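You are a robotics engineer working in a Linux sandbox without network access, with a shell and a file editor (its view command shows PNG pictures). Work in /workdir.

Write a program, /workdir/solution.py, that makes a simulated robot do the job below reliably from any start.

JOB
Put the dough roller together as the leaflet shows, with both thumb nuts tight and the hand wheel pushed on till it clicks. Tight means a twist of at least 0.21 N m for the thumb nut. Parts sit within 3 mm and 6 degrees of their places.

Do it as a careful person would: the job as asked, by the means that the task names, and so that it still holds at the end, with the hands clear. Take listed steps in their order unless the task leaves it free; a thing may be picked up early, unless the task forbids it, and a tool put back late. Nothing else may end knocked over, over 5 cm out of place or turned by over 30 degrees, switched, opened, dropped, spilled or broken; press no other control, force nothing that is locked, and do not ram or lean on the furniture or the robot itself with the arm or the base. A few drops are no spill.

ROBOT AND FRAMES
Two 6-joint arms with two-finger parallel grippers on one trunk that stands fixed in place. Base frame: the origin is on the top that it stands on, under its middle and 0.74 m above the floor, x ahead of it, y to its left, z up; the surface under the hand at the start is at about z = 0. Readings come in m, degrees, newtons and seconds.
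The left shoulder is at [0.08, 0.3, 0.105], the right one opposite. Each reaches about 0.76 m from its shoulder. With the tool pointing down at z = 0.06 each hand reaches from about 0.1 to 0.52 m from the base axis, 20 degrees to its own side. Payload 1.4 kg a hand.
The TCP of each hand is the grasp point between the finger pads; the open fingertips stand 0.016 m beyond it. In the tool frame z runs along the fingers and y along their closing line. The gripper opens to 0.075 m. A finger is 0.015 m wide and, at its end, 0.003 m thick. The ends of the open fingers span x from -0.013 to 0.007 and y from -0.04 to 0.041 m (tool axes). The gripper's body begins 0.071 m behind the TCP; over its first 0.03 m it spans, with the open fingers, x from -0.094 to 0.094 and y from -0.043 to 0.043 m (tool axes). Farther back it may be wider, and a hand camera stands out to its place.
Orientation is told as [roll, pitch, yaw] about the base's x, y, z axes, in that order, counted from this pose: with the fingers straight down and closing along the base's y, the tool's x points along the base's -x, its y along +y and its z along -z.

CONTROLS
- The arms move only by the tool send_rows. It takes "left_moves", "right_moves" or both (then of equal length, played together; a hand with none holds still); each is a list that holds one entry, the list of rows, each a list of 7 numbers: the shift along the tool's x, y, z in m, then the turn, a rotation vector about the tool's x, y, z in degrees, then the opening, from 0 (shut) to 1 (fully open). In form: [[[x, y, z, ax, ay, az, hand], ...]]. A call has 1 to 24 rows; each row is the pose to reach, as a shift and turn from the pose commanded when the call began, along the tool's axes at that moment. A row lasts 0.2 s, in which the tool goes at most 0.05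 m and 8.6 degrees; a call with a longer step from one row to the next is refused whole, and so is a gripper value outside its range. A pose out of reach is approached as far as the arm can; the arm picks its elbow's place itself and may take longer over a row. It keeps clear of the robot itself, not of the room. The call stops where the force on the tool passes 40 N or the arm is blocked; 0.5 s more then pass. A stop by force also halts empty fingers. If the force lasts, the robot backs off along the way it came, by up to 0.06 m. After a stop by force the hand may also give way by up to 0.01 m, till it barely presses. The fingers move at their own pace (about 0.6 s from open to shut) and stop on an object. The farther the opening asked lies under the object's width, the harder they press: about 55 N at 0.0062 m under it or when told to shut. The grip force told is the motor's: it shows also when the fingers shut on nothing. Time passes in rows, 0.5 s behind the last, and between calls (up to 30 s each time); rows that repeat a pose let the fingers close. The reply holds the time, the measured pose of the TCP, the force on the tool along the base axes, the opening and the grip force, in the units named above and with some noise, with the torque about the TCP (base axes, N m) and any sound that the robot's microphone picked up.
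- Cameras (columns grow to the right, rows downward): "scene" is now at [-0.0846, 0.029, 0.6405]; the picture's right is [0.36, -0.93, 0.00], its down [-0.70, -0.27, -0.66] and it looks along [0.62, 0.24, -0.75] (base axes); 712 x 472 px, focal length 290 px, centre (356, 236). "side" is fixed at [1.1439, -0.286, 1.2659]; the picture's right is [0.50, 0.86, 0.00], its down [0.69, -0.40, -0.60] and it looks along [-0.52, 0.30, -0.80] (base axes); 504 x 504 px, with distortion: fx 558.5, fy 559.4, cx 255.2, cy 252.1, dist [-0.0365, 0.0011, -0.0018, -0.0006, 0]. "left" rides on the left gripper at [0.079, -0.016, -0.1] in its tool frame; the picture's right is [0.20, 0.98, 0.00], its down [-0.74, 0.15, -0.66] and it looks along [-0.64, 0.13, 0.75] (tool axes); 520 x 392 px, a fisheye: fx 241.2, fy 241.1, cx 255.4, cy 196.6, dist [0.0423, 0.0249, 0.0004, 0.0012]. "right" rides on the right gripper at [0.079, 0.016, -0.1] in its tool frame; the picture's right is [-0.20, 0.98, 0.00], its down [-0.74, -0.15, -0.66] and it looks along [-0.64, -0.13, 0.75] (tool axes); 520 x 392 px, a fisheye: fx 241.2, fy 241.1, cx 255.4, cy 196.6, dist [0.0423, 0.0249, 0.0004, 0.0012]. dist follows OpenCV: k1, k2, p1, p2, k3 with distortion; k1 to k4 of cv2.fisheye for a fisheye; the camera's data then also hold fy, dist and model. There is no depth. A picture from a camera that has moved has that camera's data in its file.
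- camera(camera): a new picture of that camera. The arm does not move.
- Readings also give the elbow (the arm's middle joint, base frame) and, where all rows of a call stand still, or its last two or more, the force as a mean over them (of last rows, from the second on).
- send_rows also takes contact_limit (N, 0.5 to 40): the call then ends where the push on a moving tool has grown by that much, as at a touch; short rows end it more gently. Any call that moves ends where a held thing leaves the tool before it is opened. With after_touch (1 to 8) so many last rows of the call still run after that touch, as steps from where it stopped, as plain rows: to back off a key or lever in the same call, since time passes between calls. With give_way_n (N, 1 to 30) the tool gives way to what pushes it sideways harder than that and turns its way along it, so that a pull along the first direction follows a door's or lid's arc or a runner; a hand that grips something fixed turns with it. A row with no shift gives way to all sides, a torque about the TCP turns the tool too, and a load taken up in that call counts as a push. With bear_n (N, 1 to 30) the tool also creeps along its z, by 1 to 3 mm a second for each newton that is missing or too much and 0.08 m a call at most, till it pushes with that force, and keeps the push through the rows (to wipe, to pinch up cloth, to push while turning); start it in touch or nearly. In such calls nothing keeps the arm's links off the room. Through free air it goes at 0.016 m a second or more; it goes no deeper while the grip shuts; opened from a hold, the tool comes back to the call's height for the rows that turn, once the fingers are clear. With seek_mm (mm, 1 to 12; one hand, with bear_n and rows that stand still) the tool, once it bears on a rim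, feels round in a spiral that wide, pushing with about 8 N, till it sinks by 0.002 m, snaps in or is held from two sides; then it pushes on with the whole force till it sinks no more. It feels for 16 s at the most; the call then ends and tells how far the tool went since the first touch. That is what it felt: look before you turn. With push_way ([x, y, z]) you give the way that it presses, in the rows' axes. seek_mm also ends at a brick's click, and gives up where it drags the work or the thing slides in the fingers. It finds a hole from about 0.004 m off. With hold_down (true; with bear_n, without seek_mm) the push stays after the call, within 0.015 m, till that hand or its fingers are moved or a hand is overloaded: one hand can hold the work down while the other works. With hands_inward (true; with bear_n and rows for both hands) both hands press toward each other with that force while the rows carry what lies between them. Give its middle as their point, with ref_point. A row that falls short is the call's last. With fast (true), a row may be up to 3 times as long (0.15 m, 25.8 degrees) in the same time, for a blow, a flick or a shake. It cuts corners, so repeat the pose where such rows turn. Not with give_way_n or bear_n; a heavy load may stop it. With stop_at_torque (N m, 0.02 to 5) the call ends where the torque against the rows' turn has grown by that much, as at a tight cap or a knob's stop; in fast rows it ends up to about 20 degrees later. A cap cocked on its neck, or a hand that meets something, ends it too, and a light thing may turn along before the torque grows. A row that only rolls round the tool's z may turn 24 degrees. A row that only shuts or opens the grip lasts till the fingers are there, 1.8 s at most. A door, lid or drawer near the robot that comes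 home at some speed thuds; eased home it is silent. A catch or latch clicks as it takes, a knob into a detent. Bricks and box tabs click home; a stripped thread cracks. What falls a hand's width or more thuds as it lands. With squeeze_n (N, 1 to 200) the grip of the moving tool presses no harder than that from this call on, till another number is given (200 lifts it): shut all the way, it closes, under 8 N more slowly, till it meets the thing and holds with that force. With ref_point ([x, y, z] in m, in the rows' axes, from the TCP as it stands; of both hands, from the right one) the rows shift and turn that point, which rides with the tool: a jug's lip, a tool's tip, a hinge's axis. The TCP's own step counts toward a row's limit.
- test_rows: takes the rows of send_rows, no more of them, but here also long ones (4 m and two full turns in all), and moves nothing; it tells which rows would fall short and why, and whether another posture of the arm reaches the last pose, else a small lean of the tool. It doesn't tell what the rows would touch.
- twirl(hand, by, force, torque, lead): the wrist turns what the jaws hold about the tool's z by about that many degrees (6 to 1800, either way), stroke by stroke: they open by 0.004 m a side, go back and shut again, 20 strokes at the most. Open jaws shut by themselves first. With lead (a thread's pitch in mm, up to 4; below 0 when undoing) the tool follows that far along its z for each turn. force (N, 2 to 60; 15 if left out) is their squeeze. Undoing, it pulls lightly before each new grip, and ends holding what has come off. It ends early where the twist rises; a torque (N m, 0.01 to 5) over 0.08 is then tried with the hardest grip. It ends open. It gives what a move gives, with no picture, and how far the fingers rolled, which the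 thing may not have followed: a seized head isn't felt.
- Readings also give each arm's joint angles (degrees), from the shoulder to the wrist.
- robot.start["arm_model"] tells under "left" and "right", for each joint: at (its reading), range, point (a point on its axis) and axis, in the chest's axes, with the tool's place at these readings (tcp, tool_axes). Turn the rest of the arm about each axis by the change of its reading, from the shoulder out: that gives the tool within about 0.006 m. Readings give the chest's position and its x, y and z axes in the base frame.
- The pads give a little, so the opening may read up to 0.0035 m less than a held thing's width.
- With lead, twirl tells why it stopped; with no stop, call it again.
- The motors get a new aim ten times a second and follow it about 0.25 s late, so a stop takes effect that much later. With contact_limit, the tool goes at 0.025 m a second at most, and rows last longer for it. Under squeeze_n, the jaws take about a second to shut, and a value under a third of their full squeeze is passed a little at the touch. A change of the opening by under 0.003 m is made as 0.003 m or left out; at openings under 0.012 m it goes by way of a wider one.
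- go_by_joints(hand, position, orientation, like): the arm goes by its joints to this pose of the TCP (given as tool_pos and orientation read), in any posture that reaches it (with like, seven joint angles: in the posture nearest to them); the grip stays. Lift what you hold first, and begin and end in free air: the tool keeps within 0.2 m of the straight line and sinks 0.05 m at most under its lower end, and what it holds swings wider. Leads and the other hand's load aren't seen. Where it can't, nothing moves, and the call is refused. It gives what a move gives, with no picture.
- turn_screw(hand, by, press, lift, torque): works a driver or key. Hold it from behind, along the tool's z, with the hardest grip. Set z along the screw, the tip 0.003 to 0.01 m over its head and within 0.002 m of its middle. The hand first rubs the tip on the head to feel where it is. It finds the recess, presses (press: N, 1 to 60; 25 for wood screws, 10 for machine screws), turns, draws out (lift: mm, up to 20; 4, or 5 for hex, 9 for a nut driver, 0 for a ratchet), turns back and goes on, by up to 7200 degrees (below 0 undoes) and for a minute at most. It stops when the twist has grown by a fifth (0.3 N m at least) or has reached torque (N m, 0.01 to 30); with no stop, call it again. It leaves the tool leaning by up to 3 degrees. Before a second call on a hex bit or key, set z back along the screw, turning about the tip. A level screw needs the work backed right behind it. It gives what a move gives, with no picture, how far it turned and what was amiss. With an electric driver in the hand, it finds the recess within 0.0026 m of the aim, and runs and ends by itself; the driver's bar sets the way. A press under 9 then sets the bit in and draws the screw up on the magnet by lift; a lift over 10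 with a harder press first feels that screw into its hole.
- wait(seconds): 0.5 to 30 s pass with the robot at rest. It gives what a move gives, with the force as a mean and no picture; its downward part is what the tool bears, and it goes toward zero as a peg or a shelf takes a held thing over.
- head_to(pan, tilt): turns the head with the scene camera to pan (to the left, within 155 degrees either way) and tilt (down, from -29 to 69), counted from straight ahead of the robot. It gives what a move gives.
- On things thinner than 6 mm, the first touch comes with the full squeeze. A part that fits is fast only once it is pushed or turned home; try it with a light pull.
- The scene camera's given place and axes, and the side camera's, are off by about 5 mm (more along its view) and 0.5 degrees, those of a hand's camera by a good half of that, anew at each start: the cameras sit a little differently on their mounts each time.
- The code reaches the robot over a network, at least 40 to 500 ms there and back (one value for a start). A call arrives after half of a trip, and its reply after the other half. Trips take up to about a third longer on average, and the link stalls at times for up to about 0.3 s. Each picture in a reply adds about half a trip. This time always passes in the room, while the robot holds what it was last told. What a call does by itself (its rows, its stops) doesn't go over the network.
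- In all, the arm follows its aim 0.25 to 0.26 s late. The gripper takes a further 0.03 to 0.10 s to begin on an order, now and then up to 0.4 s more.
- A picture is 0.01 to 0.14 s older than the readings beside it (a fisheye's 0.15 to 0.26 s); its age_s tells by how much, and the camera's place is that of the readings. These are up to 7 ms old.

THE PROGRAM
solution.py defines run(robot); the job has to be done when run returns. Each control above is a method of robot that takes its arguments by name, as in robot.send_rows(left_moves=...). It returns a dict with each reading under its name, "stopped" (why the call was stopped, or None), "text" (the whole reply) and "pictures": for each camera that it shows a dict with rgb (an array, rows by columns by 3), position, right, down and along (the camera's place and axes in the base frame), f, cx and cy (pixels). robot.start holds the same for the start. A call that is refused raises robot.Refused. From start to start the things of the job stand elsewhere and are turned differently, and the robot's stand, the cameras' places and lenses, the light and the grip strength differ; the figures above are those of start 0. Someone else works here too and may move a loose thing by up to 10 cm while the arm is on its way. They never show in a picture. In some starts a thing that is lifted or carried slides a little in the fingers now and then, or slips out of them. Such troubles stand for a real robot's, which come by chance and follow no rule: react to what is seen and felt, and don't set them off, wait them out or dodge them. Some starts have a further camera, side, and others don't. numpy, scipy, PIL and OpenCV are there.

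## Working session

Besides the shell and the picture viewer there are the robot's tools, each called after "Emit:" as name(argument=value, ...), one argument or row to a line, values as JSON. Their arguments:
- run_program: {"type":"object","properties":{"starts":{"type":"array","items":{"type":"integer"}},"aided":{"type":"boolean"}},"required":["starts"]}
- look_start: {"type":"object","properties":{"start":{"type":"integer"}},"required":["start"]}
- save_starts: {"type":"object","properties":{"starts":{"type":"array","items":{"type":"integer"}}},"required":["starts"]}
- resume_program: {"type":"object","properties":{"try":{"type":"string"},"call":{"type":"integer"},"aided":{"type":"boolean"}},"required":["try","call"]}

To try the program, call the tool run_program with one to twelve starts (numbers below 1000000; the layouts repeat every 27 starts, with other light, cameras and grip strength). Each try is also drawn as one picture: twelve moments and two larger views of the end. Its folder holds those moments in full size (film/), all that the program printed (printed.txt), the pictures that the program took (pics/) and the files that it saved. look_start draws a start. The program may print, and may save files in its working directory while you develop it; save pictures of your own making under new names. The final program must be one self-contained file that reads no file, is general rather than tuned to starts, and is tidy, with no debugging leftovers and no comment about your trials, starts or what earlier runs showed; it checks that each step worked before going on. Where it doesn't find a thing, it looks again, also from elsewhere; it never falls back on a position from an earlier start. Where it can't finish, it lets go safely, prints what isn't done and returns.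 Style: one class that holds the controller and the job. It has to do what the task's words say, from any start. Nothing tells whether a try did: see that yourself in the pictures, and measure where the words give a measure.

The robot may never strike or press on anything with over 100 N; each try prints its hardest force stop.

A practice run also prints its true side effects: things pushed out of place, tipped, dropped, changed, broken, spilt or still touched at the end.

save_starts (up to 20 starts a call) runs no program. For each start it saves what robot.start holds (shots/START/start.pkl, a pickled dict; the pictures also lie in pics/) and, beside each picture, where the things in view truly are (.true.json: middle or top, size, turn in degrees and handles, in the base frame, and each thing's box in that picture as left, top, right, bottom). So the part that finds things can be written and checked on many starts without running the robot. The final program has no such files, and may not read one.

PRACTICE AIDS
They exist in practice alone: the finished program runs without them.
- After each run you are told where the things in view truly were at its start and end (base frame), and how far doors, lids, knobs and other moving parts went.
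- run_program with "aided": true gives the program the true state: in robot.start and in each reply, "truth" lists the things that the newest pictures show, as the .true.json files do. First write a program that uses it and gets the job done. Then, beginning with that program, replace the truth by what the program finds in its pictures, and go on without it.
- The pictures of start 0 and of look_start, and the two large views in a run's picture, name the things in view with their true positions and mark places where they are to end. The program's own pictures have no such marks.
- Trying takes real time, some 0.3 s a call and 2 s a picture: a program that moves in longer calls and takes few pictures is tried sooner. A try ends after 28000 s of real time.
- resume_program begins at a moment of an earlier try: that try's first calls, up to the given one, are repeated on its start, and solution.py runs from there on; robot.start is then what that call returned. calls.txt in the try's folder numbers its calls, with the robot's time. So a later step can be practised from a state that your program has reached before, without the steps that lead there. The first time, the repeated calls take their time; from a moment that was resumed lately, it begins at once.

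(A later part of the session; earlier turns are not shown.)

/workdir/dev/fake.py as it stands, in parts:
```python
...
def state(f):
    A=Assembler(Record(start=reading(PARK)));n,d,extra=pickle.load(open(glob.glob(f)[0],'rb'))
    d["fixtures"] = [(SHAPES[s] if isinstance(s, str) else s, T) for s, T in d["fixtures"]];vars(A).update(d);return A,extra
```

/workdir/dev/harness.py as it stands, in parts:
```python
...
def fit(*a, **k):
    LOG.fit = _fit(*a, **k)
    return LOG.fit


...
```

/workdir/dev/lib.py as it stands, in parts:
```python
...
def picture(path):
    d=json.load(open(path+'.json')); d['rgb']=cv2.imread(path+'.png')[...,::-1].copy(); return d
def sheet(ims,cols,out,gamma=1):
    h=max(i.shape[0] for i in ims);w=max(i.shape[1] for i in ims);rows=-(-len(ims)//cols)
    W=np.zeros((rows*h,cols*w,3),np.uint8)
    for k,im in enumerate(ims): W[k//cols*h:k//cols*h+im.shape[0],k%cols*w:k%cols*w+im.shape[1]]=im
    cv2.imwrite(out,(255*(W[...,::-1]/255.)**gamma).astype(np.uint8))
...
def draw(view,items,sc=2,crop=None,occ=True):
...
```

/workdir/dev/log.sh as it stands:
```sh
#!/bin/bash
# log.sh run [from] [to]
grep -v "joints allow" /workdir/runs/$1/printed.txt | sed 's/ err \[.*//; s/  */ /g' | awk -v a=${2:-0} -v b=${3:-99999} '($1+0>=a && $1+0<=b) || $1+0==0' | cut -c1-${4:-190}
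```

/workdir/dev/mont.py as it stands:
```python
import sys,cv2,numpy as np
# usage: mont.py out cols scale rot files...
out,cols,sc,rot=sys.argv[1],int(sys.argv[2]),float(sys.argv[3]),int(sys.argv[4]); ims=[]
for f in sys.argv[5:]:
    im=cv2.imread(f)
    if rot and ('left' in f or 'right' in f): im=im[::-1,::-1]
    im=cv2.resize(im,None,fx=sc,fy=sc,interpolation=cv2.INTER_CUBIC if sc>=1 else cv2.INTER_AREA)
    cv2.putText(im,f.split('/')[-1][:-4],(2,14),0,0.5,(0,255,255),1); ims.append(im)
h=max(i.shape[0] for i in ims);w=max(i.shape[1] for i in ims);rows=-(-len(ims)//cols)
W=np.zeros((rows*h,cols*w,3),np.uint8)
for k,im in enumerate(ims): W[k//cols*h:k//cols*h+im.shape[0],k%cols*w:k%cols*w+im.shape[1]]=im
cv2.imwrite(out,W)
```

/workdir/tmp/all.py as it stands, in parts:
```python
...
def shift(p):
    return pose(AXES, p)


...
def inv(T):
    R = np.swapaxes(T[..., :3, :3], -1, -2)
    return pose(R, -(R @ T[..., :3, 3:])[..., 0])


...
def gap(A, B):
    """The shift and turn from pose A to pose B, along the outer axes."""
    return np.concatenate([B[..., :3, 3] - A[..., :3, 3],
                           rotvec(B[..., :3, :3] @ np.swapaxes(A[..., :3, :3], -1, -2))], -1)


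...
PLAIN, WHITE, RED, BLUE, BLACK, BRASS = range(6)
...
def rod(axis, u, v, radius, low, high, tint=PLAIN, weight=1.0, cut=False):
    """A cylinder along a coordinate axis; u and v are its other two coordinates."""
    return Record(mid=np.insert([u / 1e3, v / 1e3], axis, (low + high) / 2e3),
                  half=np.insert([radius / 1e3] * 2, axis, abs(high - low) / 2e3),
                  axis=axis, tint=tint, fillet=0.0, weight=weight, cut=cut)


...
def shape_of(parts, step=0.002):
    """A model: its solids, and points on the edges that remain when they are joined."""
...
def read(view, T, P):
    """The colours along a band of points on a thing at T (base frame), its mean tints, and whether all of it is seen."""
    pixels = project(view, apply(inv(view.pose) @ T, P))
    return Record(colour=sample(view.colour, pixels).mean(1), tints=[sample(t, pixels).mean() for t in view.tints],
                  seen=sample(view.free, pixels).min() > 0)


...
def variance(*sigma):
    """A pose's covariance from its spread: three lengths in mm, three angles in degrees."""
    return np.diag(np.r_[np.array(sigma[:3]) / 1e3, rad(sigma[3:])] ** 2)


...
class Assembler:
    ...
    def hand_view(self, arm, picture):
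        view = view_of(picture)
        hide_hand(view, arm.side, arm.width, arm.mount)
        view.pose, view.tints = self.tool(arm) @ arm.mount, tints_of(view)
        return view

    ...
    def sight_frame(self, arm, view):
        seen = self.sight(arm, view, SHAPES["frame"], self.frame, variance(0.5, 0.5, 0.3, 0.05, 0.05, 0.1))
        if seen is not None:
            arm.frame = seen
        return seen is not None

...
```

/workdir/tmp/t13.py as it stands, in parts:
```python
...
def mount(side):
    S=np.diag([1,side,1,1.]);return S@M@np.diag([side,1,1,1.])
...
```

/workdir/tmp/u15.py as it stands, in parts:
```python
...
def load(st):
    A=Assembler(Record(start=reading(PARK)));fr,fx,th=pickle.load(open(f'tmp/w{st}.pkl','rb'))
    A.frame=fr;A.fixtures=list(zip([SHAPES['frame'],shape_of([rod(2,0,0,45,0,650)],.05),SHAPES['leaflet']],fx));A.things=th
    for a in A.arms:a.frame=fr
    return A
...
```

View /workdir/tmp/m.jpg

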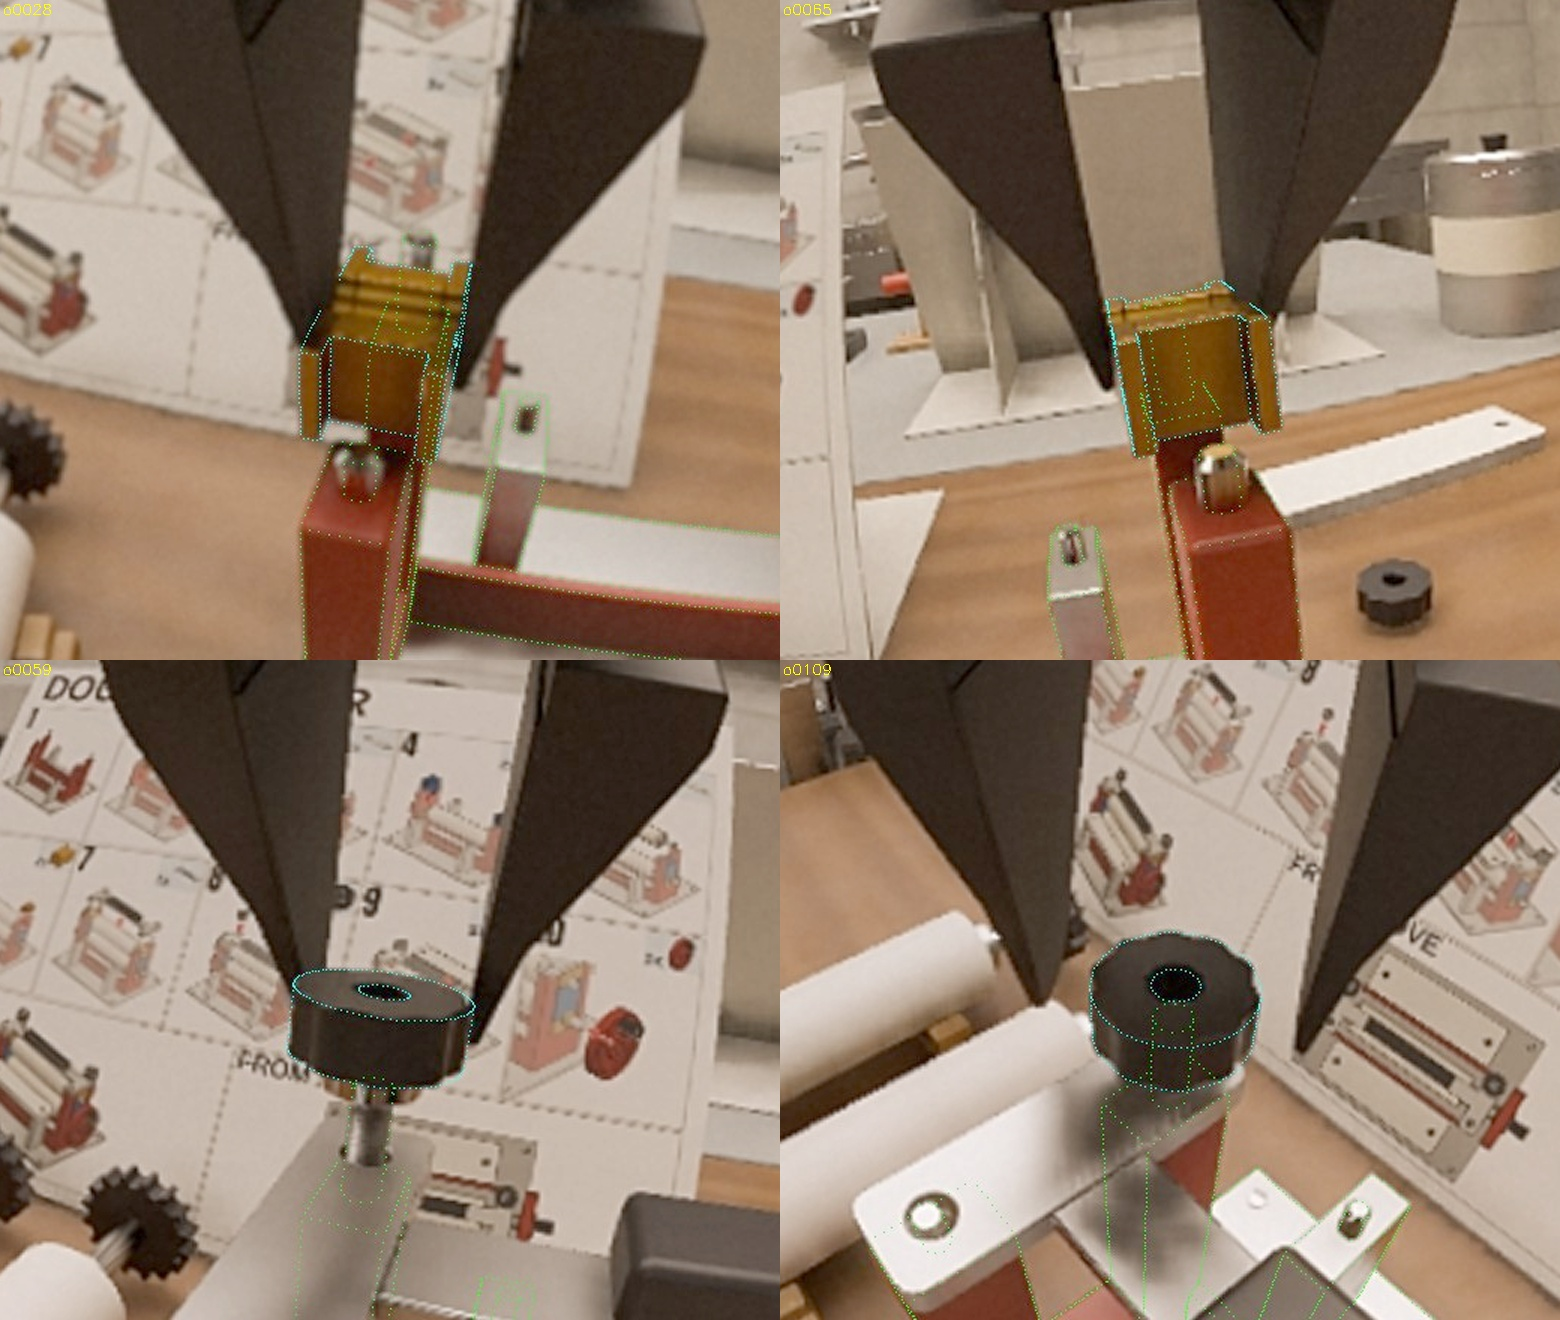

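```bash
cd /workdir && cat > dev/jd.py <<'E'
exec(open('/workdir/dev/fake.py').read())
np.set_printoptions(precision=2)
D=pickle.load(open(f'/workdir/runs/{sys.argv[1]}/data.pkl','rb'))
for n,side,kind,grip,q0,q1,aim,F,Tq in D:
    if int(sys.argv[2])<=n<=int(sys.argv[3]): print(n,np.degrees(q1).round(),'d',np.degrees(q1-q0),'aim-q',np.degrees(aim-q1),np.round(F,1))
E
python3 dev/jd.py 022_start1 56 95; python3 dev/jd.py 022_start1 26 32; ls runs/022_start4/pics | tr '\n' ' ' | sed 's/[0-9]*_[a-z]*.json//g'
```

```text
57 [ 56.  34.  55.  63. -32.  42.] d [ 0.01 -0.    0.04 -0.28 -0.   -2.27] aim-q [-0.01 -0.73 -0.52 -0.76 -0.36  0.21] [1.3 3.4 1.3]
58 [ 56.  35.  55.  63. -32.  42.] d [ 0.08  1.05 -0.48  0.39 -0.02  0.09] aim-q [-0.08 -0.32  0.01 -1.04 -0.34  0.01] [-2.4 -4.7 -2.9]
59 [ 56.  35.  52.  65. -32.  42.] d [-0.15 -0.09 -2.52  1.75  0.11  0.28] aim-q [-0.01 -0.49 -0.46 -0.64 -0.35  0.15] [-3.7 -7.  -6. ]
61 [ 56.  35.  52.  65. -33.  43.] d [ 0.17 -0.    0.15 -0.1  -0.61  0.46] aim-q [-0.17 -0.16 -0.62 -0.55 -0.25 -0.09] [1.7 4.  1.4]
62 [ 56.  35.  52.  65. -33.  43.] d [-0.02  0.53 -0.16  0.13 -0.32 -0.05] aim-q [ 0.02 -0.55 -0.3  -0.79 -0.4   0.09] [-1.2 -3.3 -2.9]
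64 [ 56.  35.  52.  65. -33.  42.] d [-0.02  0.06 -0.15  0.09  0.43 -0.26] aim-q [ 0.02 -0.61 -0.32 -0.75 -0.35  0.  ] [-0.9 -3.3 -2.9]
66 [ 56.  36.  52.  65. -33.  42.] d [ 0.12  1.1   0.4  -0.18 -0.54 -0.05] aim-q [-0.12  0.12 -0.87 -0.45  0.19  0.07] [-4.6 -6.  -4.3]
67 [ 56.  35.  53.  64. -32.  42.] d [-0.16 -1.38  1.   -0.51  1.31 -0.02] aim-q [-0.04 -0.95 -1.02 -0.54 -0.49  0.03] [5.8 9.2 3.7]
69 [ 56.  35.  53.  64. -32.  42.] d [ 0.05  0.   -0.3   0.22  0.07 -0.15] aim-q [-0.06 -1.29 -0.17 -0.88 -0.45  0.03] [3.8 5.9 1.9]
70 [ 56.  35.  53.  64. -32.  42.] d [ 0.1  -0.18  0.1   0.01 -0.37  0.12] aim-q [-0.1  -1.11 -0.57 -0.67 -0.3  -0.09] [2.1 4.2 2.1]
72 [ 56.  36.  53.  65. -32.  42.] d [-0.08  0.99 -0.44  0.28 -0.06 -0.02] aim-q [ 0.08 -0.48 -0.03 -0.9  -0.3   0.04] [-1.3 -2.4 -2.4]
73 [ 56.  35.  52.  65. -32.  42.] d [-0.11 -0.71 -1.11  0.34  0.69 -0.02] aim-q [-0.05 -1.15  0.11 -0.88 -0.5   0.05] [3.  4.3 1.5]
75 [ 56.  35.  51.  65. -33.  43.] d [-0.04 -0.23 -0.09  0.08 -1.68  0.48] aim-q [ 0.04 -0.26 -0.38 -0.74 -0.29  0.12] [0.2 2.6 1.1]
76 [ 56.  36.  51.  65. -33.  43.] d [ 0.12  0.75 -0.09  0.12  0.31  0.19] aim-q [-0.13 -0.76 -0.37 -0.77 -0.51  0.06] [-3.6 -5.5 -5.2]
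77 [ 56.  36.  51.  65. -34.  43.] d [ 0.06  0.06 -0.27  0.06 -0.58  0.21] aim-q [-0.07 -0.83 -0.2  -0.72 -0.36  0.16] [ 0.5 -0.1 -1.4]
79 [ 56.  35.  51.  65. -33.  42.] d [-0.03 -0.14  0.28 -0.22  0.47 -0.82] aim-q [ 0.03 -0.63 -0.74 -0.43 -0.48  0.25] [ 0.8  2.1 -0.7]
81 [ 56.  37.  51.  65. -33.  42.] d [-0.03  1.18 -0.03  0.04 -0.11 -0.01] aim-q [ 0.02 -0.07 -0.43 -0.66 -0.31  0.14] [-0.2 -2.6 -2.8]
82 [ 56.  34.  54.  64. -32.  42.] d [-0.04 -3.09  2.79 -1.5   0.86 -0.01] aim-q [-0.01 -0.23 -1.01 -0.67 -0.14 -0.06] [2.7 5.  0.9]
84 [ 56.  33.  54.  64. -32.  43.] d [ 0.09 -0.08 -0.13  0.04  0.77  0.49] aim-q [-0.09 -0.28 -0.5  -0.39 -0.37  0.1 ] [ 0.1  1.9 -0.7]
85 [ 56.  34.  54.  64. -32.  43.] d [ 0.    0.37 -0.12 -0.08 -0.01 -0.13] aim-q [-0.01 -0.46 -0.51 -0.12 -0.63  0.26] [-0.8 -2.4 -3.6]
86 [ 56.  34.  54.  64. -32.  43.] d [-0.11  0.12 -0.28  0.92 -0.12  0.08] aim-q [ 0.11 -0.62 -0.35 -0.84 -0.59  0.05] [-1.  -2.1 -2.4]
88 [ 56.  35.  53.  64. -32.  44.] d [-0.01  0.91 -0.47 -0.03 -0.06  0.88] aim-q [ 0.01 -1.18 -0.16 -0.53 -0.41  0.26] [-2.3 -3.6 -4.6]
89 [ 56.  35.  53.  64. -31.  42.] d [ 0.12 -0.15  0.09 -0.15  0.29 -1.3 ] aim-q [-0.12 -1.04 -0.72 -0.41 -0.48  0.06] [ 2.1  3.1 -0.5]
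90 [ 56.  34.  53.  65. -32.  42.] d [ 0.   -0.58 -0.37  0.26 -0.4  -0.56] aim-q [-0.01 -0.59 -0.26 -0.82 -0.33  0.15] [-3.  -3.8 -4. ]
92 [ 56.  34.  53.  65. -32.  43.] d [0.02 0.19 0.25 0.11 0.   1.64] aim-q [-0.02 -0.5  -0.88 -0.33 -0.44  0.06] [-2.6 -4.  -3.8]
94 [ 56.  35.  53.  64. -32.  43.] d [-0.03  0.84  0.25 -0.17  0.02 -0.08] aim-q [ 0.03  0.29 -0.88 -0.29 -0.46  0.19] [-1.4 -2.6 -1.7]
95 [ 56.  34.  53.  64. -32.  42.] d [-0.01 -0.89 -0.76 -0.71 -0.48 -0.76] aim-q [-0.04 -0.41 -0.46  0.01 -0.29  0.08] [ 1.8  2.8 -0.2]
26 [-1.  5. 89. 66. -0.  1.] d [-0.01 -0.21 -0.05 -0.34 -0.1   0.84] aim-q [ 0.03 -0.03 -0.06  0.05  0.1   0.02] [-0.4 -0.6 -1.3]
27 [-0.  6. 89. 67.  0.  0.] d [ 0.06  0.85 -0.04  0.79  0.22 -0.31] aim-q [-0.05 -0.73 -0.07 -0.54  0.04 -0.09] [-0.3  0.7 -2.7]
29 [-0.  8. 89. 67.  0.  0.] d [ 0.03  1.82  0.01 -0.23  0.03 -0.06] aim-q [-0.01 -0.14 -0.11 -0.1  -0.01  0.07] [-1.2  0.7 -1.3]
30 [ -1.   7. 105.  50.   0.   0.] d [ -0.07  -0.68  16.07 -16.29  -0.05  -0.17] aim-q [ 0.07 -0.69  0.29 -0.6   0.02 -0.02] [ 1.8 -0.2  1.1]
31 [ -1.   7. 105.  50.   0.   0.] d [-0.02 -0.02  0.02 -0.    0.01 -0.02] aim-q [ 0.03 -0.25  0.04 -0.17  0.01  0.02] [1.4 0.6 1.1]
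32 [ -1.   7. 105.  50.   0.   0.] d [0. 0. 0. 0. 0. 0.] aim-q [ 0.03 -0.25  0.04 -0.17  0.01  0.02] [ 0.   0.3 -0.9]
 000_left.png  000_right.png  000_scene.png  000_side.png  011_scene.png  014_left.png  025_left.png  027_left.png  032_left.png  037_left.png  049_left.png  053_left.png  065_left.png  067_left.png  072_left.png  077_left.png  087_left.png  094_left.png  102_left.png  109_left.png  116_left.png  123_left.png  130_left.png  137_left.png 
```

```bash
cd /workdir && cat > tmp/v8.py <<'E'
exec(open('/workdir/dev/fake.py').read())
ims=[]
for f,c in (('022_start4/pics/049_left',(262,225)),('022_start4/pics/065_left',(262,212)),('022_start4/pics/077_left',(262,222)),('022_start4/pics/087_left',(262,215)),('022_start4/pics/137_left',(266,215)),('022_start4/pics/053_left',(262,215))):
    im=cv2.imread(f'runs/{f}.png')[::-1,::-1,::-1].copy()
    im=cv2.getRectSubPix(im,(100,100),c);ims.append(cv2.resize(im,None,fx=5,fy=5,interpolation=cv2.INTER_CUBIC))
sheet(ims,3,'tmp/m.jpg',.6)
E
python3 tmp/v8.py
```

```text
(no output)
```

View /workdir/tmp/m.jpg

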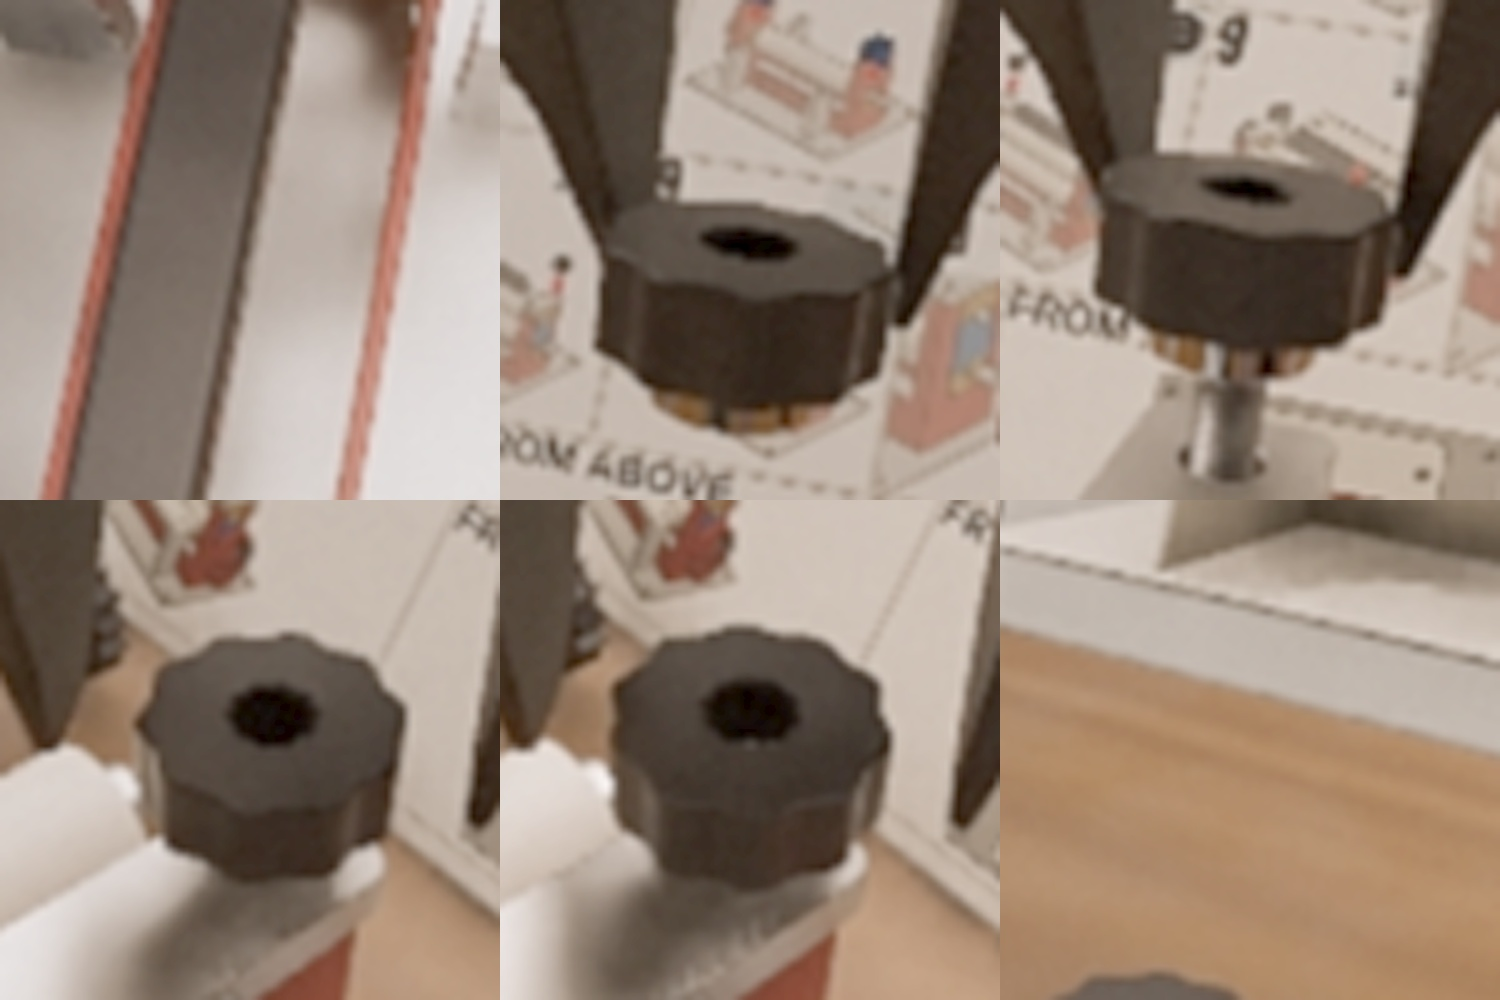

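```bash
cd /workdir && cat > tmp/v9.py <<'E'
exec(open('/workdir/dev/fake.py').read())
np.set_printoptions(precision=2)
MD=np.array([1e3]*3+[57.3]*3)
A,_=state('runs/022_start4/s0112*');arm=A.arms[0]
d=pickle.load(open('shots/4/start.pkl','rb'))
D=pickle.load(open('runs/022_start4/data.pkl','rb'))
def qat(n): return [r[5] for r in D if r[0]<n and r[1]==1][-1]
def nut(R,h,z0=4.5,rh=9): return shape_of([rod(2,0,0,R,z0,z0+h,BLACK,.4),rod(2,0,0,rh,0,z0,PLAIN,.3),rod(2,0,0,4.6,0,z0+h,cut=True)],.001)
A.things=[t for t in A.things if t.kind!='nut']
views=[]
for call,pic in ((67,'087'),(73,'094'),(79,'102'),(85,'109'),(91,'116'),(97,'123'),(103,'130'),(109,'137')):
    arm.q=qat(call);arm.width=.048;v=A.hand_view(arm,picture(f'runs/022_start4/pics/{pic}_left'));A.sight_frame(arm,v)
    views.append((v,inv(v.pose)@arm.frame@shift([.0283,.116,.1419])))
for R,h in ((16.1,11.6),(15.7,11.6),(15.7,11.2),(15.5,11.2),(15.7,12)):
    sh=nut(R,h);out=[]
    for v,S in views:
        f=fit(v,sh,S@shift(.011*Z),variance(4,4,4,.3,.3,.1),wide=True);out.append(np.r_[f.quality,gap(np.eye(4),inv(S)@f.pose)[:3]*1e3])
    out=np.array(out);print(R,h,out.mean(0),out[:,3])
sh=nut(15.7,11.6);out=[]
for v,S in views:
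    f=fit(v,sh,S@shift(.011*Z),variance(.2,.2,4,.3,.3,.1),wide=True);out.append(np.r_[f.quality,gap(np.eye(4),inv(S)@f.pose)[:3]*1e3])
print(np.array(out))
ims=[]
for pic in ('065','067','077'):
    arm.width=.0297;v=A.hand_view(arm,picture(f'runs/022_start4/pics/{pic}_left'));v.free=v.whole
    B,_=state('runs/022_start4/s0060*');T=inv(arm.mount)@B.arms[0].held.grip@shift(-.003*Z)
    T=fit(v,sh,T,variance(4,4,4,3,3,.1),wide=True).pose
    print(gap(np.eye(4),arm.mount@T)*MD)
    ims.append(draw(v,[(sh,T)],7,10))
sheet(ims,3,'tmp/m.jpg',.8)
E
python3 tmp/v9.py
```

```text
16.1 11.6 [0.56 1.22 1.45 8.57] [9.34 9.28 8.59 8.9  8.46 8.15 7.74 8.09]
15.7 11.6 [ 0.58  0.15  0.27 10.11] [10.93 10.76 10.07 10.43 10.07  9.71  9.42  9.46]
15.7 11.2 [ 0.59 -0.01  0.13 10.58] [10.98 11.23 10.5  10.94 10.6  10.46  9.98  9.98]
15.5 11.2 [ 0.6  -0.5  -0.44 11.33] [11.78 11.99 11.11 11.72 11.4  11.11 10.8  10.75]
15.7 12 [0.56 0.27 0.39 9.67] [10.56 10.37  9.62  9.95  9.66  9.29  8.95  8.93]
[[ 0.53 -0.03  0.04 11.35]
 [ 0.58  0.01 -0.02 10.67]
 [ 0.56  0.04 -0.03 10.62]
 [ 0.53 -0.06  0.07 10.57]
 [ 0.58  0.01 -0.01 10.13]
 [ 0.52 -0.01  0.02  9.86]
 [ 0.58 -0.06  0.06 10.01]
 [ 0.58  0.01 -0.    9.71]]
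[  17.04    0.46   14.59   30.76 -141.25  -10.68]
[  16.84    0.42   14.42   30.76 -141.35  -10.72]
[  16.69    0.82   14.75   30.46 -138.96  -10.62]
```

View /workdir/tmp/m.jpg

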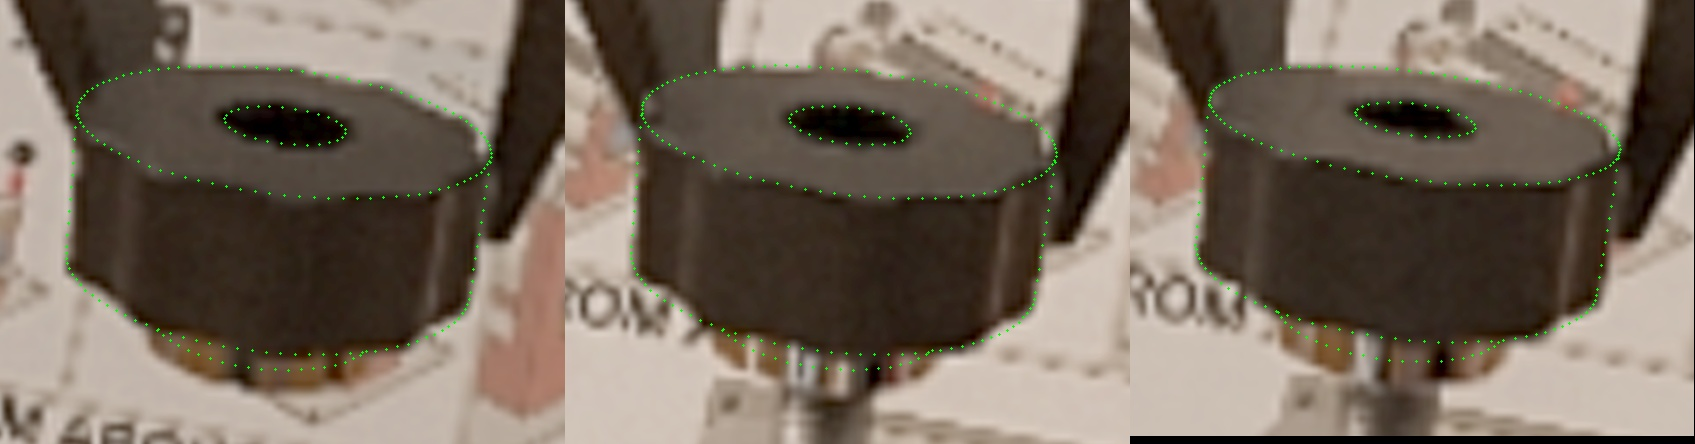

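```bash
cd /workdir && dev/log.sh 022_start3 0 120 170 | grep -v "^ *[0-9]* route\|File\|\^\^\|sight left frame\|trim False" | head -90
```

```text
 0 only ['bearing', 'drive', 'wheel']
 1 sight right frame q 0.22 n 79 None
 8 known drive(352,404) upper(350,484) plate(399,-31) plate(444,-305) bridg(333,697) block(186,41) block(644,73) cap(248,-108) beari(196,110) cap(370,-130) beari(543,-214
 11 known drive(352,404) upper(350,484) plate(399,-31) plate(444,-305) bridg(333,697) block(186,41) block(644,73) cap(248,-108) beari(196,110) cap(370,-130) beari(543,-21
 16 known drive(352,404) upper(350,484) plate(399,-31) plate(444,-305) bridg(333,697) block(186,41) block(644,73) cap(248,-108) beari(196,110) cap(370,-130) beari(543,-21
 16 ===== bearing [ 0. 116. 47.7] clock 42.6 real 69
 16 pick left bearing at [196.46 110.13 -1.53] yaw 80 merit -0.59 z [-0.26 0. -0.97] stop None
 18 sight left bearing q 0.82 n 162 [-0.35 0.72 0.26 -0.03 -0.02 0.23]
 22 picked True F [ 1. 0. -2.] w 25.2
 22 put_in
 24 held True q 0.88 n 173 [-0.05 0.49 -1.1 -0.96 0.13 0.64]
 26 held True q 0.83 n 160 [-0.12 -0.09 -0.1 0.35 -0.13 -0.34]
 29 trim True [-0.24 -0.95 4. 0.17 -0.44 -0.59] -> [ 0.02 0.26 0.87 0.75 0.25 -0.3 ]
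 30 held True q 0.87 n 169 [-0.02 -0. 0.08 -0.12 -0.13 0.06]
 33 trim True [ 0.01 1.41 0.96 0.69 0.35 -0.12] -> [ 0.23 0.45 0.88 0.21 0.29 -0.06]
 34 held True q 0.83 n 161 [ 0.08 -0.08 -0.16 0.42 0.17 0.26]
 34 let_down from [-0.85 0.09 93.3 -0.48 -1.27 -0.11]
 36 let_down True at [-0.87 -0.03 19.1 -0.25 0.48 0.22] F [4. 0. 1.] w 25.2
 36 let_go
 41 inspect bearing q 0.93 n 89 [ 0.47 0.02 0.68 0.95 -0.24 -0.53]
 41 put True
 41 ===== bearing [ 0. -116. 47.7] clock 91.7 real 188
 41 pick right bearing at [ 543.22 -214.08 -2.41] yaw -4 merit -0.94 z [ 0.64 0. -0.77] stop None
 45 sight right bearing q 0.85 n 176 [-6.97 -1.31 0.13 0.07 -0.09 -1.48]
 49 picked True F [ 3. 2. -2.] w 25.2
 49 put_in
 51 held True q 0.86 n 177 [-1.36 -0.7 -0. 0.87 0.16 0.26]
 51 sight right frame q 0.82 n 931 [-0.22 0.9 1.94 0.24 -0.03 -0.04]
 53 held True q 0.75 n 147 [ 0.29 -0.1 -0.11 -0.07 0.05 0.46]
 53 sight right frame q 0.82 n 946 [ 0.15 1.03 1.94 0.2 -0.08 -0. ]
 56 trim True [ 1.57 0.06 7.33 0.33 -0.94 0.4 ] -> [-0.67 -0.8 -1.94 -0.54 0.42 0.09]
 57 held True q 0.86 n 177 [-0.34 0.09 0.14 -0.02 -0.4 -0.35]
 57 sight right frame q 0.85 n 941 [-0.51 1.02 0.96 0.13 -0.03 0.09]
 60 trim True [-1.54 -0.37 -2.62 -0.4 0.89 -0.04] -> [ 0.97 2.62 -7.74 -0.55 0.85 -0.75]
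 61 held True q 0.90 n 184 [-0.08 -0.02 0.02 0.21 -0.04 0.06]
 61 sight right frame q 0.80 n 936 [-0.22 0.25 0.22 0.06 -0. -0.01]
 63 trim True [ 0.92 2.03 -8.37 -0.48 0.93 -0.68] -> [ 0.18 0.22 -1.37 -0.87 0.51 0.99]
 63 let_down from [-0.42 -0.64 95.57 1.42 -0.91 -0.99]
 65 let_down True at [-0.02 0.63 13.42 -0.14 -0.2 -0.26] F [2. 6. 2.] w 25.2
 65 let_go
 70 sight right frame q 0.84 n 985 [-1.38 1.22 0.33 0.05 0.03 0.15]
 70 inspect bearing q 0.73 n 62 [ 0.64 -0.04 -0.11 -0.99 -0.9 -0.33]
 70 put True
 70 ===== drive roller [ 0. 0. 67.7] clock 155.5 real 329
 70 pick left drive roller at [352.26 404.39 30.41] yaw -89 merit -0.15 z [ 0.17 -0. -0.98] stop None
 74 sight left drive roller q 0.94 n 215 [-2.83 -0.72 2.03 0.06 0.09 -0.36]
 78 picked True F [ 0. 1. -7.] w 43.7
 78 put_in
 81 held True q 0.16 n 28 [ 0.56 0.17 -0.39 -0.01 0.22 -0.08]
 83 held True q 0.85 n 169 [-0.06 0.07 -0.18 -0. -0.04 -0.03]
 85 trim True [-1.23 1.14 -2.16 0.39 0.79 -0.15] -> [-0.55 0.21 -1.2 0.33 0.39 -0.05]
 86 held True q 0.84 n 166 [ 0.08 -0.06 -0.13 0. 0.06 -0.02]
 87 trim True [-0.24 1.12 -1.31 0.41 0.43 0.1 ] -> [-0.26 0.52 0.34 0.12 0.29 0.09]
 88 held True q 0.84 n 166 [-0.04 0.03 0.05 -0. -0.04 0.01]
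 88 let_down from [ 0.67 -0.32 14.57 -0.23 -1.26 -0.02]
 90 let_down True at [ 0.57 -0.53 -0.6 -0.04 -0.33 -0.1 ] F [ 2. 1. -4.] w 43.7
 90 let_go
 95 inspect drive roller q 0.95 n 215 [ 1.11 -0.17 -0.42 -0. -0.02 -0.05]
 95 put True
 95 ===== wheel [ 0. -145.5 67.7] clock 207.4 real 434
 100 known upper(350,484) plate(399,-31) plate(444,-305) bridg(333,697) block(186,41) block(644,73) cap(248,-108) cap(370,-130) nut(263,-204) nut(243,23)
 102 known upper(350,484) plate(399,-31) plate(444,-305) bridg(333,697) block(186,41) block(644,73) cap(248,-108) cap(370,-130) nut(263,-204) nut(243,23)
 107 known upper(350,484) plate(399,-31) plate(444,-305) bridg(333,697) block(186,41) block(644,73) cap(248,-108) cap(370,-130) nut(263,-204) nut(243,23)
 109 known upper(350,484) plate(399,-31) plate(444,-305) bridg(333,697) block(186,41) block(644,73) cap(248,-108) cap(370,-130) nut(263,-204) nut(243,23)
 113 known upper(350,484) plate(399,-31) plate(444,-305) bridg(333,697) block(186,41) block(644,73) cap(248,-108) cap(370,-130) nut(263,-204) nut(243,23) wheel(491,-126)
Traceback (most recent call last):
<run_path>.Trouble: the wheel can't be reached
 113 lead [array([[-0.39, -1.14, -1.55, -0.88, -0.95, -0.71],
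 [ 0.47, 1.33, 0.68, 1.17, 1.61, 0.88]]), array([[-0.43, -1.58, -1.37, -1.33, -1.19, -0.72],
 [ 0.49, 1.35, 1.1 , 1.36, 1.04, 0.79]])] clock 257.7 real 511
```

```bash
cd /workdir && dev/log.sh 022_start5 0 120 170 | grep -v "File\|\^\^\|trim False\|TEXT" | head -90
```

```text
 0 only ['plate', 'bridge']
 0 sight left frame q 0.81 n 1029 [ 0.15 -0.36 -0.01 -0.05 -0.01 -0.05]
 1 sight right frame q 0.00 n 0 None
 2 route left 1 to [ 75. -15. 95. 82. 0. 0.]
 3 route right 1 to [-130. 20. 62. 80. 0. 0.]
 4 route left 1 to [145. 45. 25. 80. 0. 0.]
 7 known wheel(419,-71) plate(171,-64) plate(519,156) bridg(149,776) block(542,-24) block(401,-214) cap(318,-62) beari(529,-147) cap(319,17) nut(279,-188)
 9 known wheel(419,-71) plate(171,-64) plate(519,156) bridg(149,776) block(542,-24) block(401,-214) cap(318,-62) beari(529,-147) cap(319,17) nut(279,-188) beari(186,99) n
 9 route left 2 to [-80. 45. 25. 80. 0. 0.]
 14 known wheel(419,-71) plate(171,-64) plate(519,156) bridg(149,776) block(542,-24) block(401,-214) cap(318,-62) beari(529,-147) cap(319,17) nut(279,-188) beari(186,99) 
 14 ===== bridge [ 0. 0. 135.9] clock 41.6 real 62
 14 pick left bridge at [149.36 776.45 0.45] yaw -69 merit -1.35 z [-0. 0.42 -0.91] stop None
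 14 route left 2 to [ 91. 37. 76. 61. -24. -107.]
 18 sight left bridge q 0.77 n 574 [ 0.78 -3.52 2.39 0.77 0.11 0.02]
 21 trim True [0.13 3.57 9.06 1.6 0.18 0.13] -> [ 0.87 -0.41 -0.59 -0.25 0.07 0.08]
 24 trim True [ 0.39 -1.52 -9.27 -1.06 -0.05 0.09] -> [ 0.7 -0.82 -5.16 -0.57 -0.13 0.1 ]
 26 picked True F [-0. 0. -5.] w 21.7
 26 put_in
 26 route left 2 to [ 15. -7. 98. 87. -26. -82.]
 29 held True q 0.67 n 220 [-0.35 0.66 -0.9 -0.28 0.12 -0.3 ]
 29 sight left frame q 0.83 n 778 [ 0.05 -1.5 -0.2 -0.1 0.12 -0.08]
 31 held True q 0.62 n 202 [ 0.01 -0.09 -0.36 0.53 0.24 0.31]
 31 sight left frame q 0.81 n 799 [ 0.37 -0.96 -0.16 -0.07 0.11 -0.01]
 34 trim True [ 2.36 -1.34 0.75 -0.55 0.6 0.35] -> [-0.13 -2.02 0.04 -0.37 0.98 -0.12]
 35 held True q 0.69 n 281 [ 0.02 0.11 0.27 -0.69 -0.21 -0.42]
 35 sight left frame q 0.81 n 774 [ 0.34 -0.33 -0.1 -0.06 0.08 0.07]
 36 trim True [ 0.05 -1.36 0.43 -0.39 0.16 -0.12] -> [ 0.04 -0.35 0.21 -0.19 0.18 -0.12]
 37 held True q 0.74 n 302 [-0.02 0.03 -0.1 -0.19 0.07 -0.1 ]
 37 sight left frame q 0.79 n 760 [ 0.1 -0.4 -0.21 0.01 0.08 -0.04]
 39 trim True [-0.05 -0.8 0.02 0. 0.01 -0.25] -> [-0.09 -0.04 -0.5 0.1 0.11 -0.18]
 39 let_down from [-1.33 -0.32 29.79 0.26 -1.56 0.19]
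 41 let_down True at [-0.57 -0.97 2.47 -0.41 -0.62 0.01] F [0. 1. 3.] w 21.7
 41 let_go
 46 sight left frame q 0.76 n 956 [-0.12 -0.14 -0.36 -0.05 0.09 0.04]
 46 inspect bridge q 0.94 n 587 [-0.76 -0.1 1.76 -0.27 4.09 0.02]
 46 put True
 46 ===== plate [68. 0. 75.6] clock 108.7 real 192
 46 pick left plate at [171.65 -64.28 -2.44] yaw -82 merit -0.92 z [ 0. 0. -1.] stop None
 46 route left 2 to [-79. 26. 86. 70. -1. 99.]
 50 sight left plate q 0.94 n 251 [-1.38 -0.41 2.76 -0.51 0.44 0.38]
 52 trim True [ 2.91 1.34 -0.76 0.43 -0.9 0.19] -> [ 2.47 1.12 -0.57 0.32 -0.71 0.29]
 55 picked True F [-0. -0. -2.] w 53.6
 55 put_in
 55 route left 3 to [ 1. 12. 89. 81. -0. -96.]
 59 held True q 0.91 n 215 [ 0.41 0.27 -0.98 -0.13 -0.65 -0.15]
 59 sight left frame q 0.91 n 424 [-2.48 -0.35 -0.96 -0.11 0.51 -0.02]
 61 held True q 0.93 n 216 [ 1.31 -0.18 -0.65 0.22 -0.12 0. ]
 61 sight left frame q 0.89 n 589 [-0.89 0.58 0.13 -0.08 0.16 0.12]
 63 trim True [ 2.36 4.26 2.16 0.43 -0.38 0.21] -> [ 0.33 -0.11 -0.68 -0.89 0.67 -0.46]
 64 held True q 0.92 n 216 [-0.37 0.13 0.29 0.02 -0.16 0.02]
 64 sight left frame q 0.88 n 538 [-1.01 0.19 -0.65 -0.01 0.25 0.03]
 67 trim True [ 0.46 -0.97 -1.43 -0.99 0.8 -0.53] -> [ 0.03 1.3 -0.4 -0.45 0.57 -0.81]
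 68 held True q 0.92 n 215 [ 0.27 -0.01 -0.02 -0.02 -0.1 0.03]
 68 sight left frame q 0.88 n 536 [-0.75 -0.37 -0.55 -0.05 0.19 -0.04]
 69 trim True [ 0.07 0.91 -0.42 -0.59 0.51 -0.87] -> [ 0.27 -0.38 -0.21 -0.79 0.48 -0.97]
 69 let_down from [ 0.07 0.4 17.51 0.83 -1.57 0.97]
 70 let_down False at [-0.12 0.47 11.53 0.78 -0.37 0.84] F [-5. -1. 2.] w 53.6
 72 held True q 0.92 n 213 [-0.32 0.04 0.06 -0.08 0.13 -0.01]
 72 sight left frame q 0.85 n 544 [-0.98 0.51 0.12 -0.09 0.16 0.16]
 75 trim True [ 1.92 2.91 0.06 0.36 -1.25 0.43] -> [ 0.06 0.3 -1.65 -0.77 -0.28 0.66]
 76 held True q 0.91 n 212 [ 0.2 -0.03 -0.02 0.04 -0.17 0.02]
 76 sight left frame q 0.90 n 554 [-0.97 -0.45 -0.68 -0.08 0.22 -0.06]
 77 trim True [ 0.08 -0.78 -2.73 -0.95 -0.17 0.45] -> [-0.12 0.38 -0.11 -0.38 -0.71 0.38]
 78 held True q 0.92 n 214 [-0.14 0.02 0.02 -0. 0.05 -0.02]
 78 sight left frame q 0.87 n 542 [-0.59 -0.08 -0.61 -0.01 0.16 0.03]
 79 trim True [ 0.11 0.61 -0.06 -0.27 -0.74 0.47] -> [-0.04 -0.17 -0.19 -0.47 -0.66 0.26]
 80 held True q 0.91 n 213 [-0.21 0.01 0.04 -0.06 0.06 -0.02]
 80 sight left frame q 0.87 n 542 [-0.32 0.22 -0.4 0.01 0.08 0.04]
 80 let_down from [ 1.65 0.41 17.23 0.41 -0.31 -0.25]
 82 let_down True at [ 0.26 0.28 2.51 0.14 -0.65 0.05] F [0. 0. 3.] w 53.6
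 82 let_go
 87 sight left frame q 0.83 n 566 [ 0.24 0.3 0.45 -0.01 -0.07 -0.01]
 87 inspect plate q 0.87 n 231 [ 1.56 -2.98 3.53 0.06 0.39 -0.03]
 87 put True
 87 ===== plate [-68. 0. 75.6] clock 196.4 real 376
 87 pick left plate at [519.67 156.89 -0. ] yaw -9 merit -4.08 z [-0. -0.42 -0.91] stop [0.12 0.26]
 87 route left 2 to [ -4. 57. 42. 86. -26. -79.]
 89 sight left plate q 0.87 n 287 [ 0.45 -1.32 -0.66 -0.13 0.09 0.1 ]
 93 trim True [-1.29 0.55 -4.2 0.13 0.61 -0.06] -> [-1.58 1.36 -4.91 0.13 0.61 -0.06]
 95 picked True F [-5. 0. -3.] w 53.6
 95 put_down
 95 route left 3 to [ 44. -34. 151. 82. -19. -38.]
 97 REACH ["left hand out of reach, approached as far as the arm can: row 1 (row 1: the arm would meet the robot's body; short by 0.004 m and 1.0 degrees)"]
 99 held True q 0.87 n 252 [ 1.13 -0.07 -0.34 0.71 -0.27 0.74]
 100 REACH ["left hand out of reach, approached as far as the arm can: row 2 (row 2: the arm would meet the robot's body; short by 0.004 m and 1.0 degrees)"]
 102 REACH ["left hand out of reach, approached as far as the arm can: row 2 (row 2: the arm would meet the robot's body; short by 0.004 m and 2.0 degrees)"]
 103 let_go
Traceback (most recent call last):
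```

```bash
cd /workdir && python3 dev/mont.py tmp/m.jpg 2 0.8 0 runs/022_start5/o0046.jpg runs/022_start5/o0087.jpg runs/022_start5/o0089.jpg runs/022_start4/o0037.jpg
```

```text
(no output)
```

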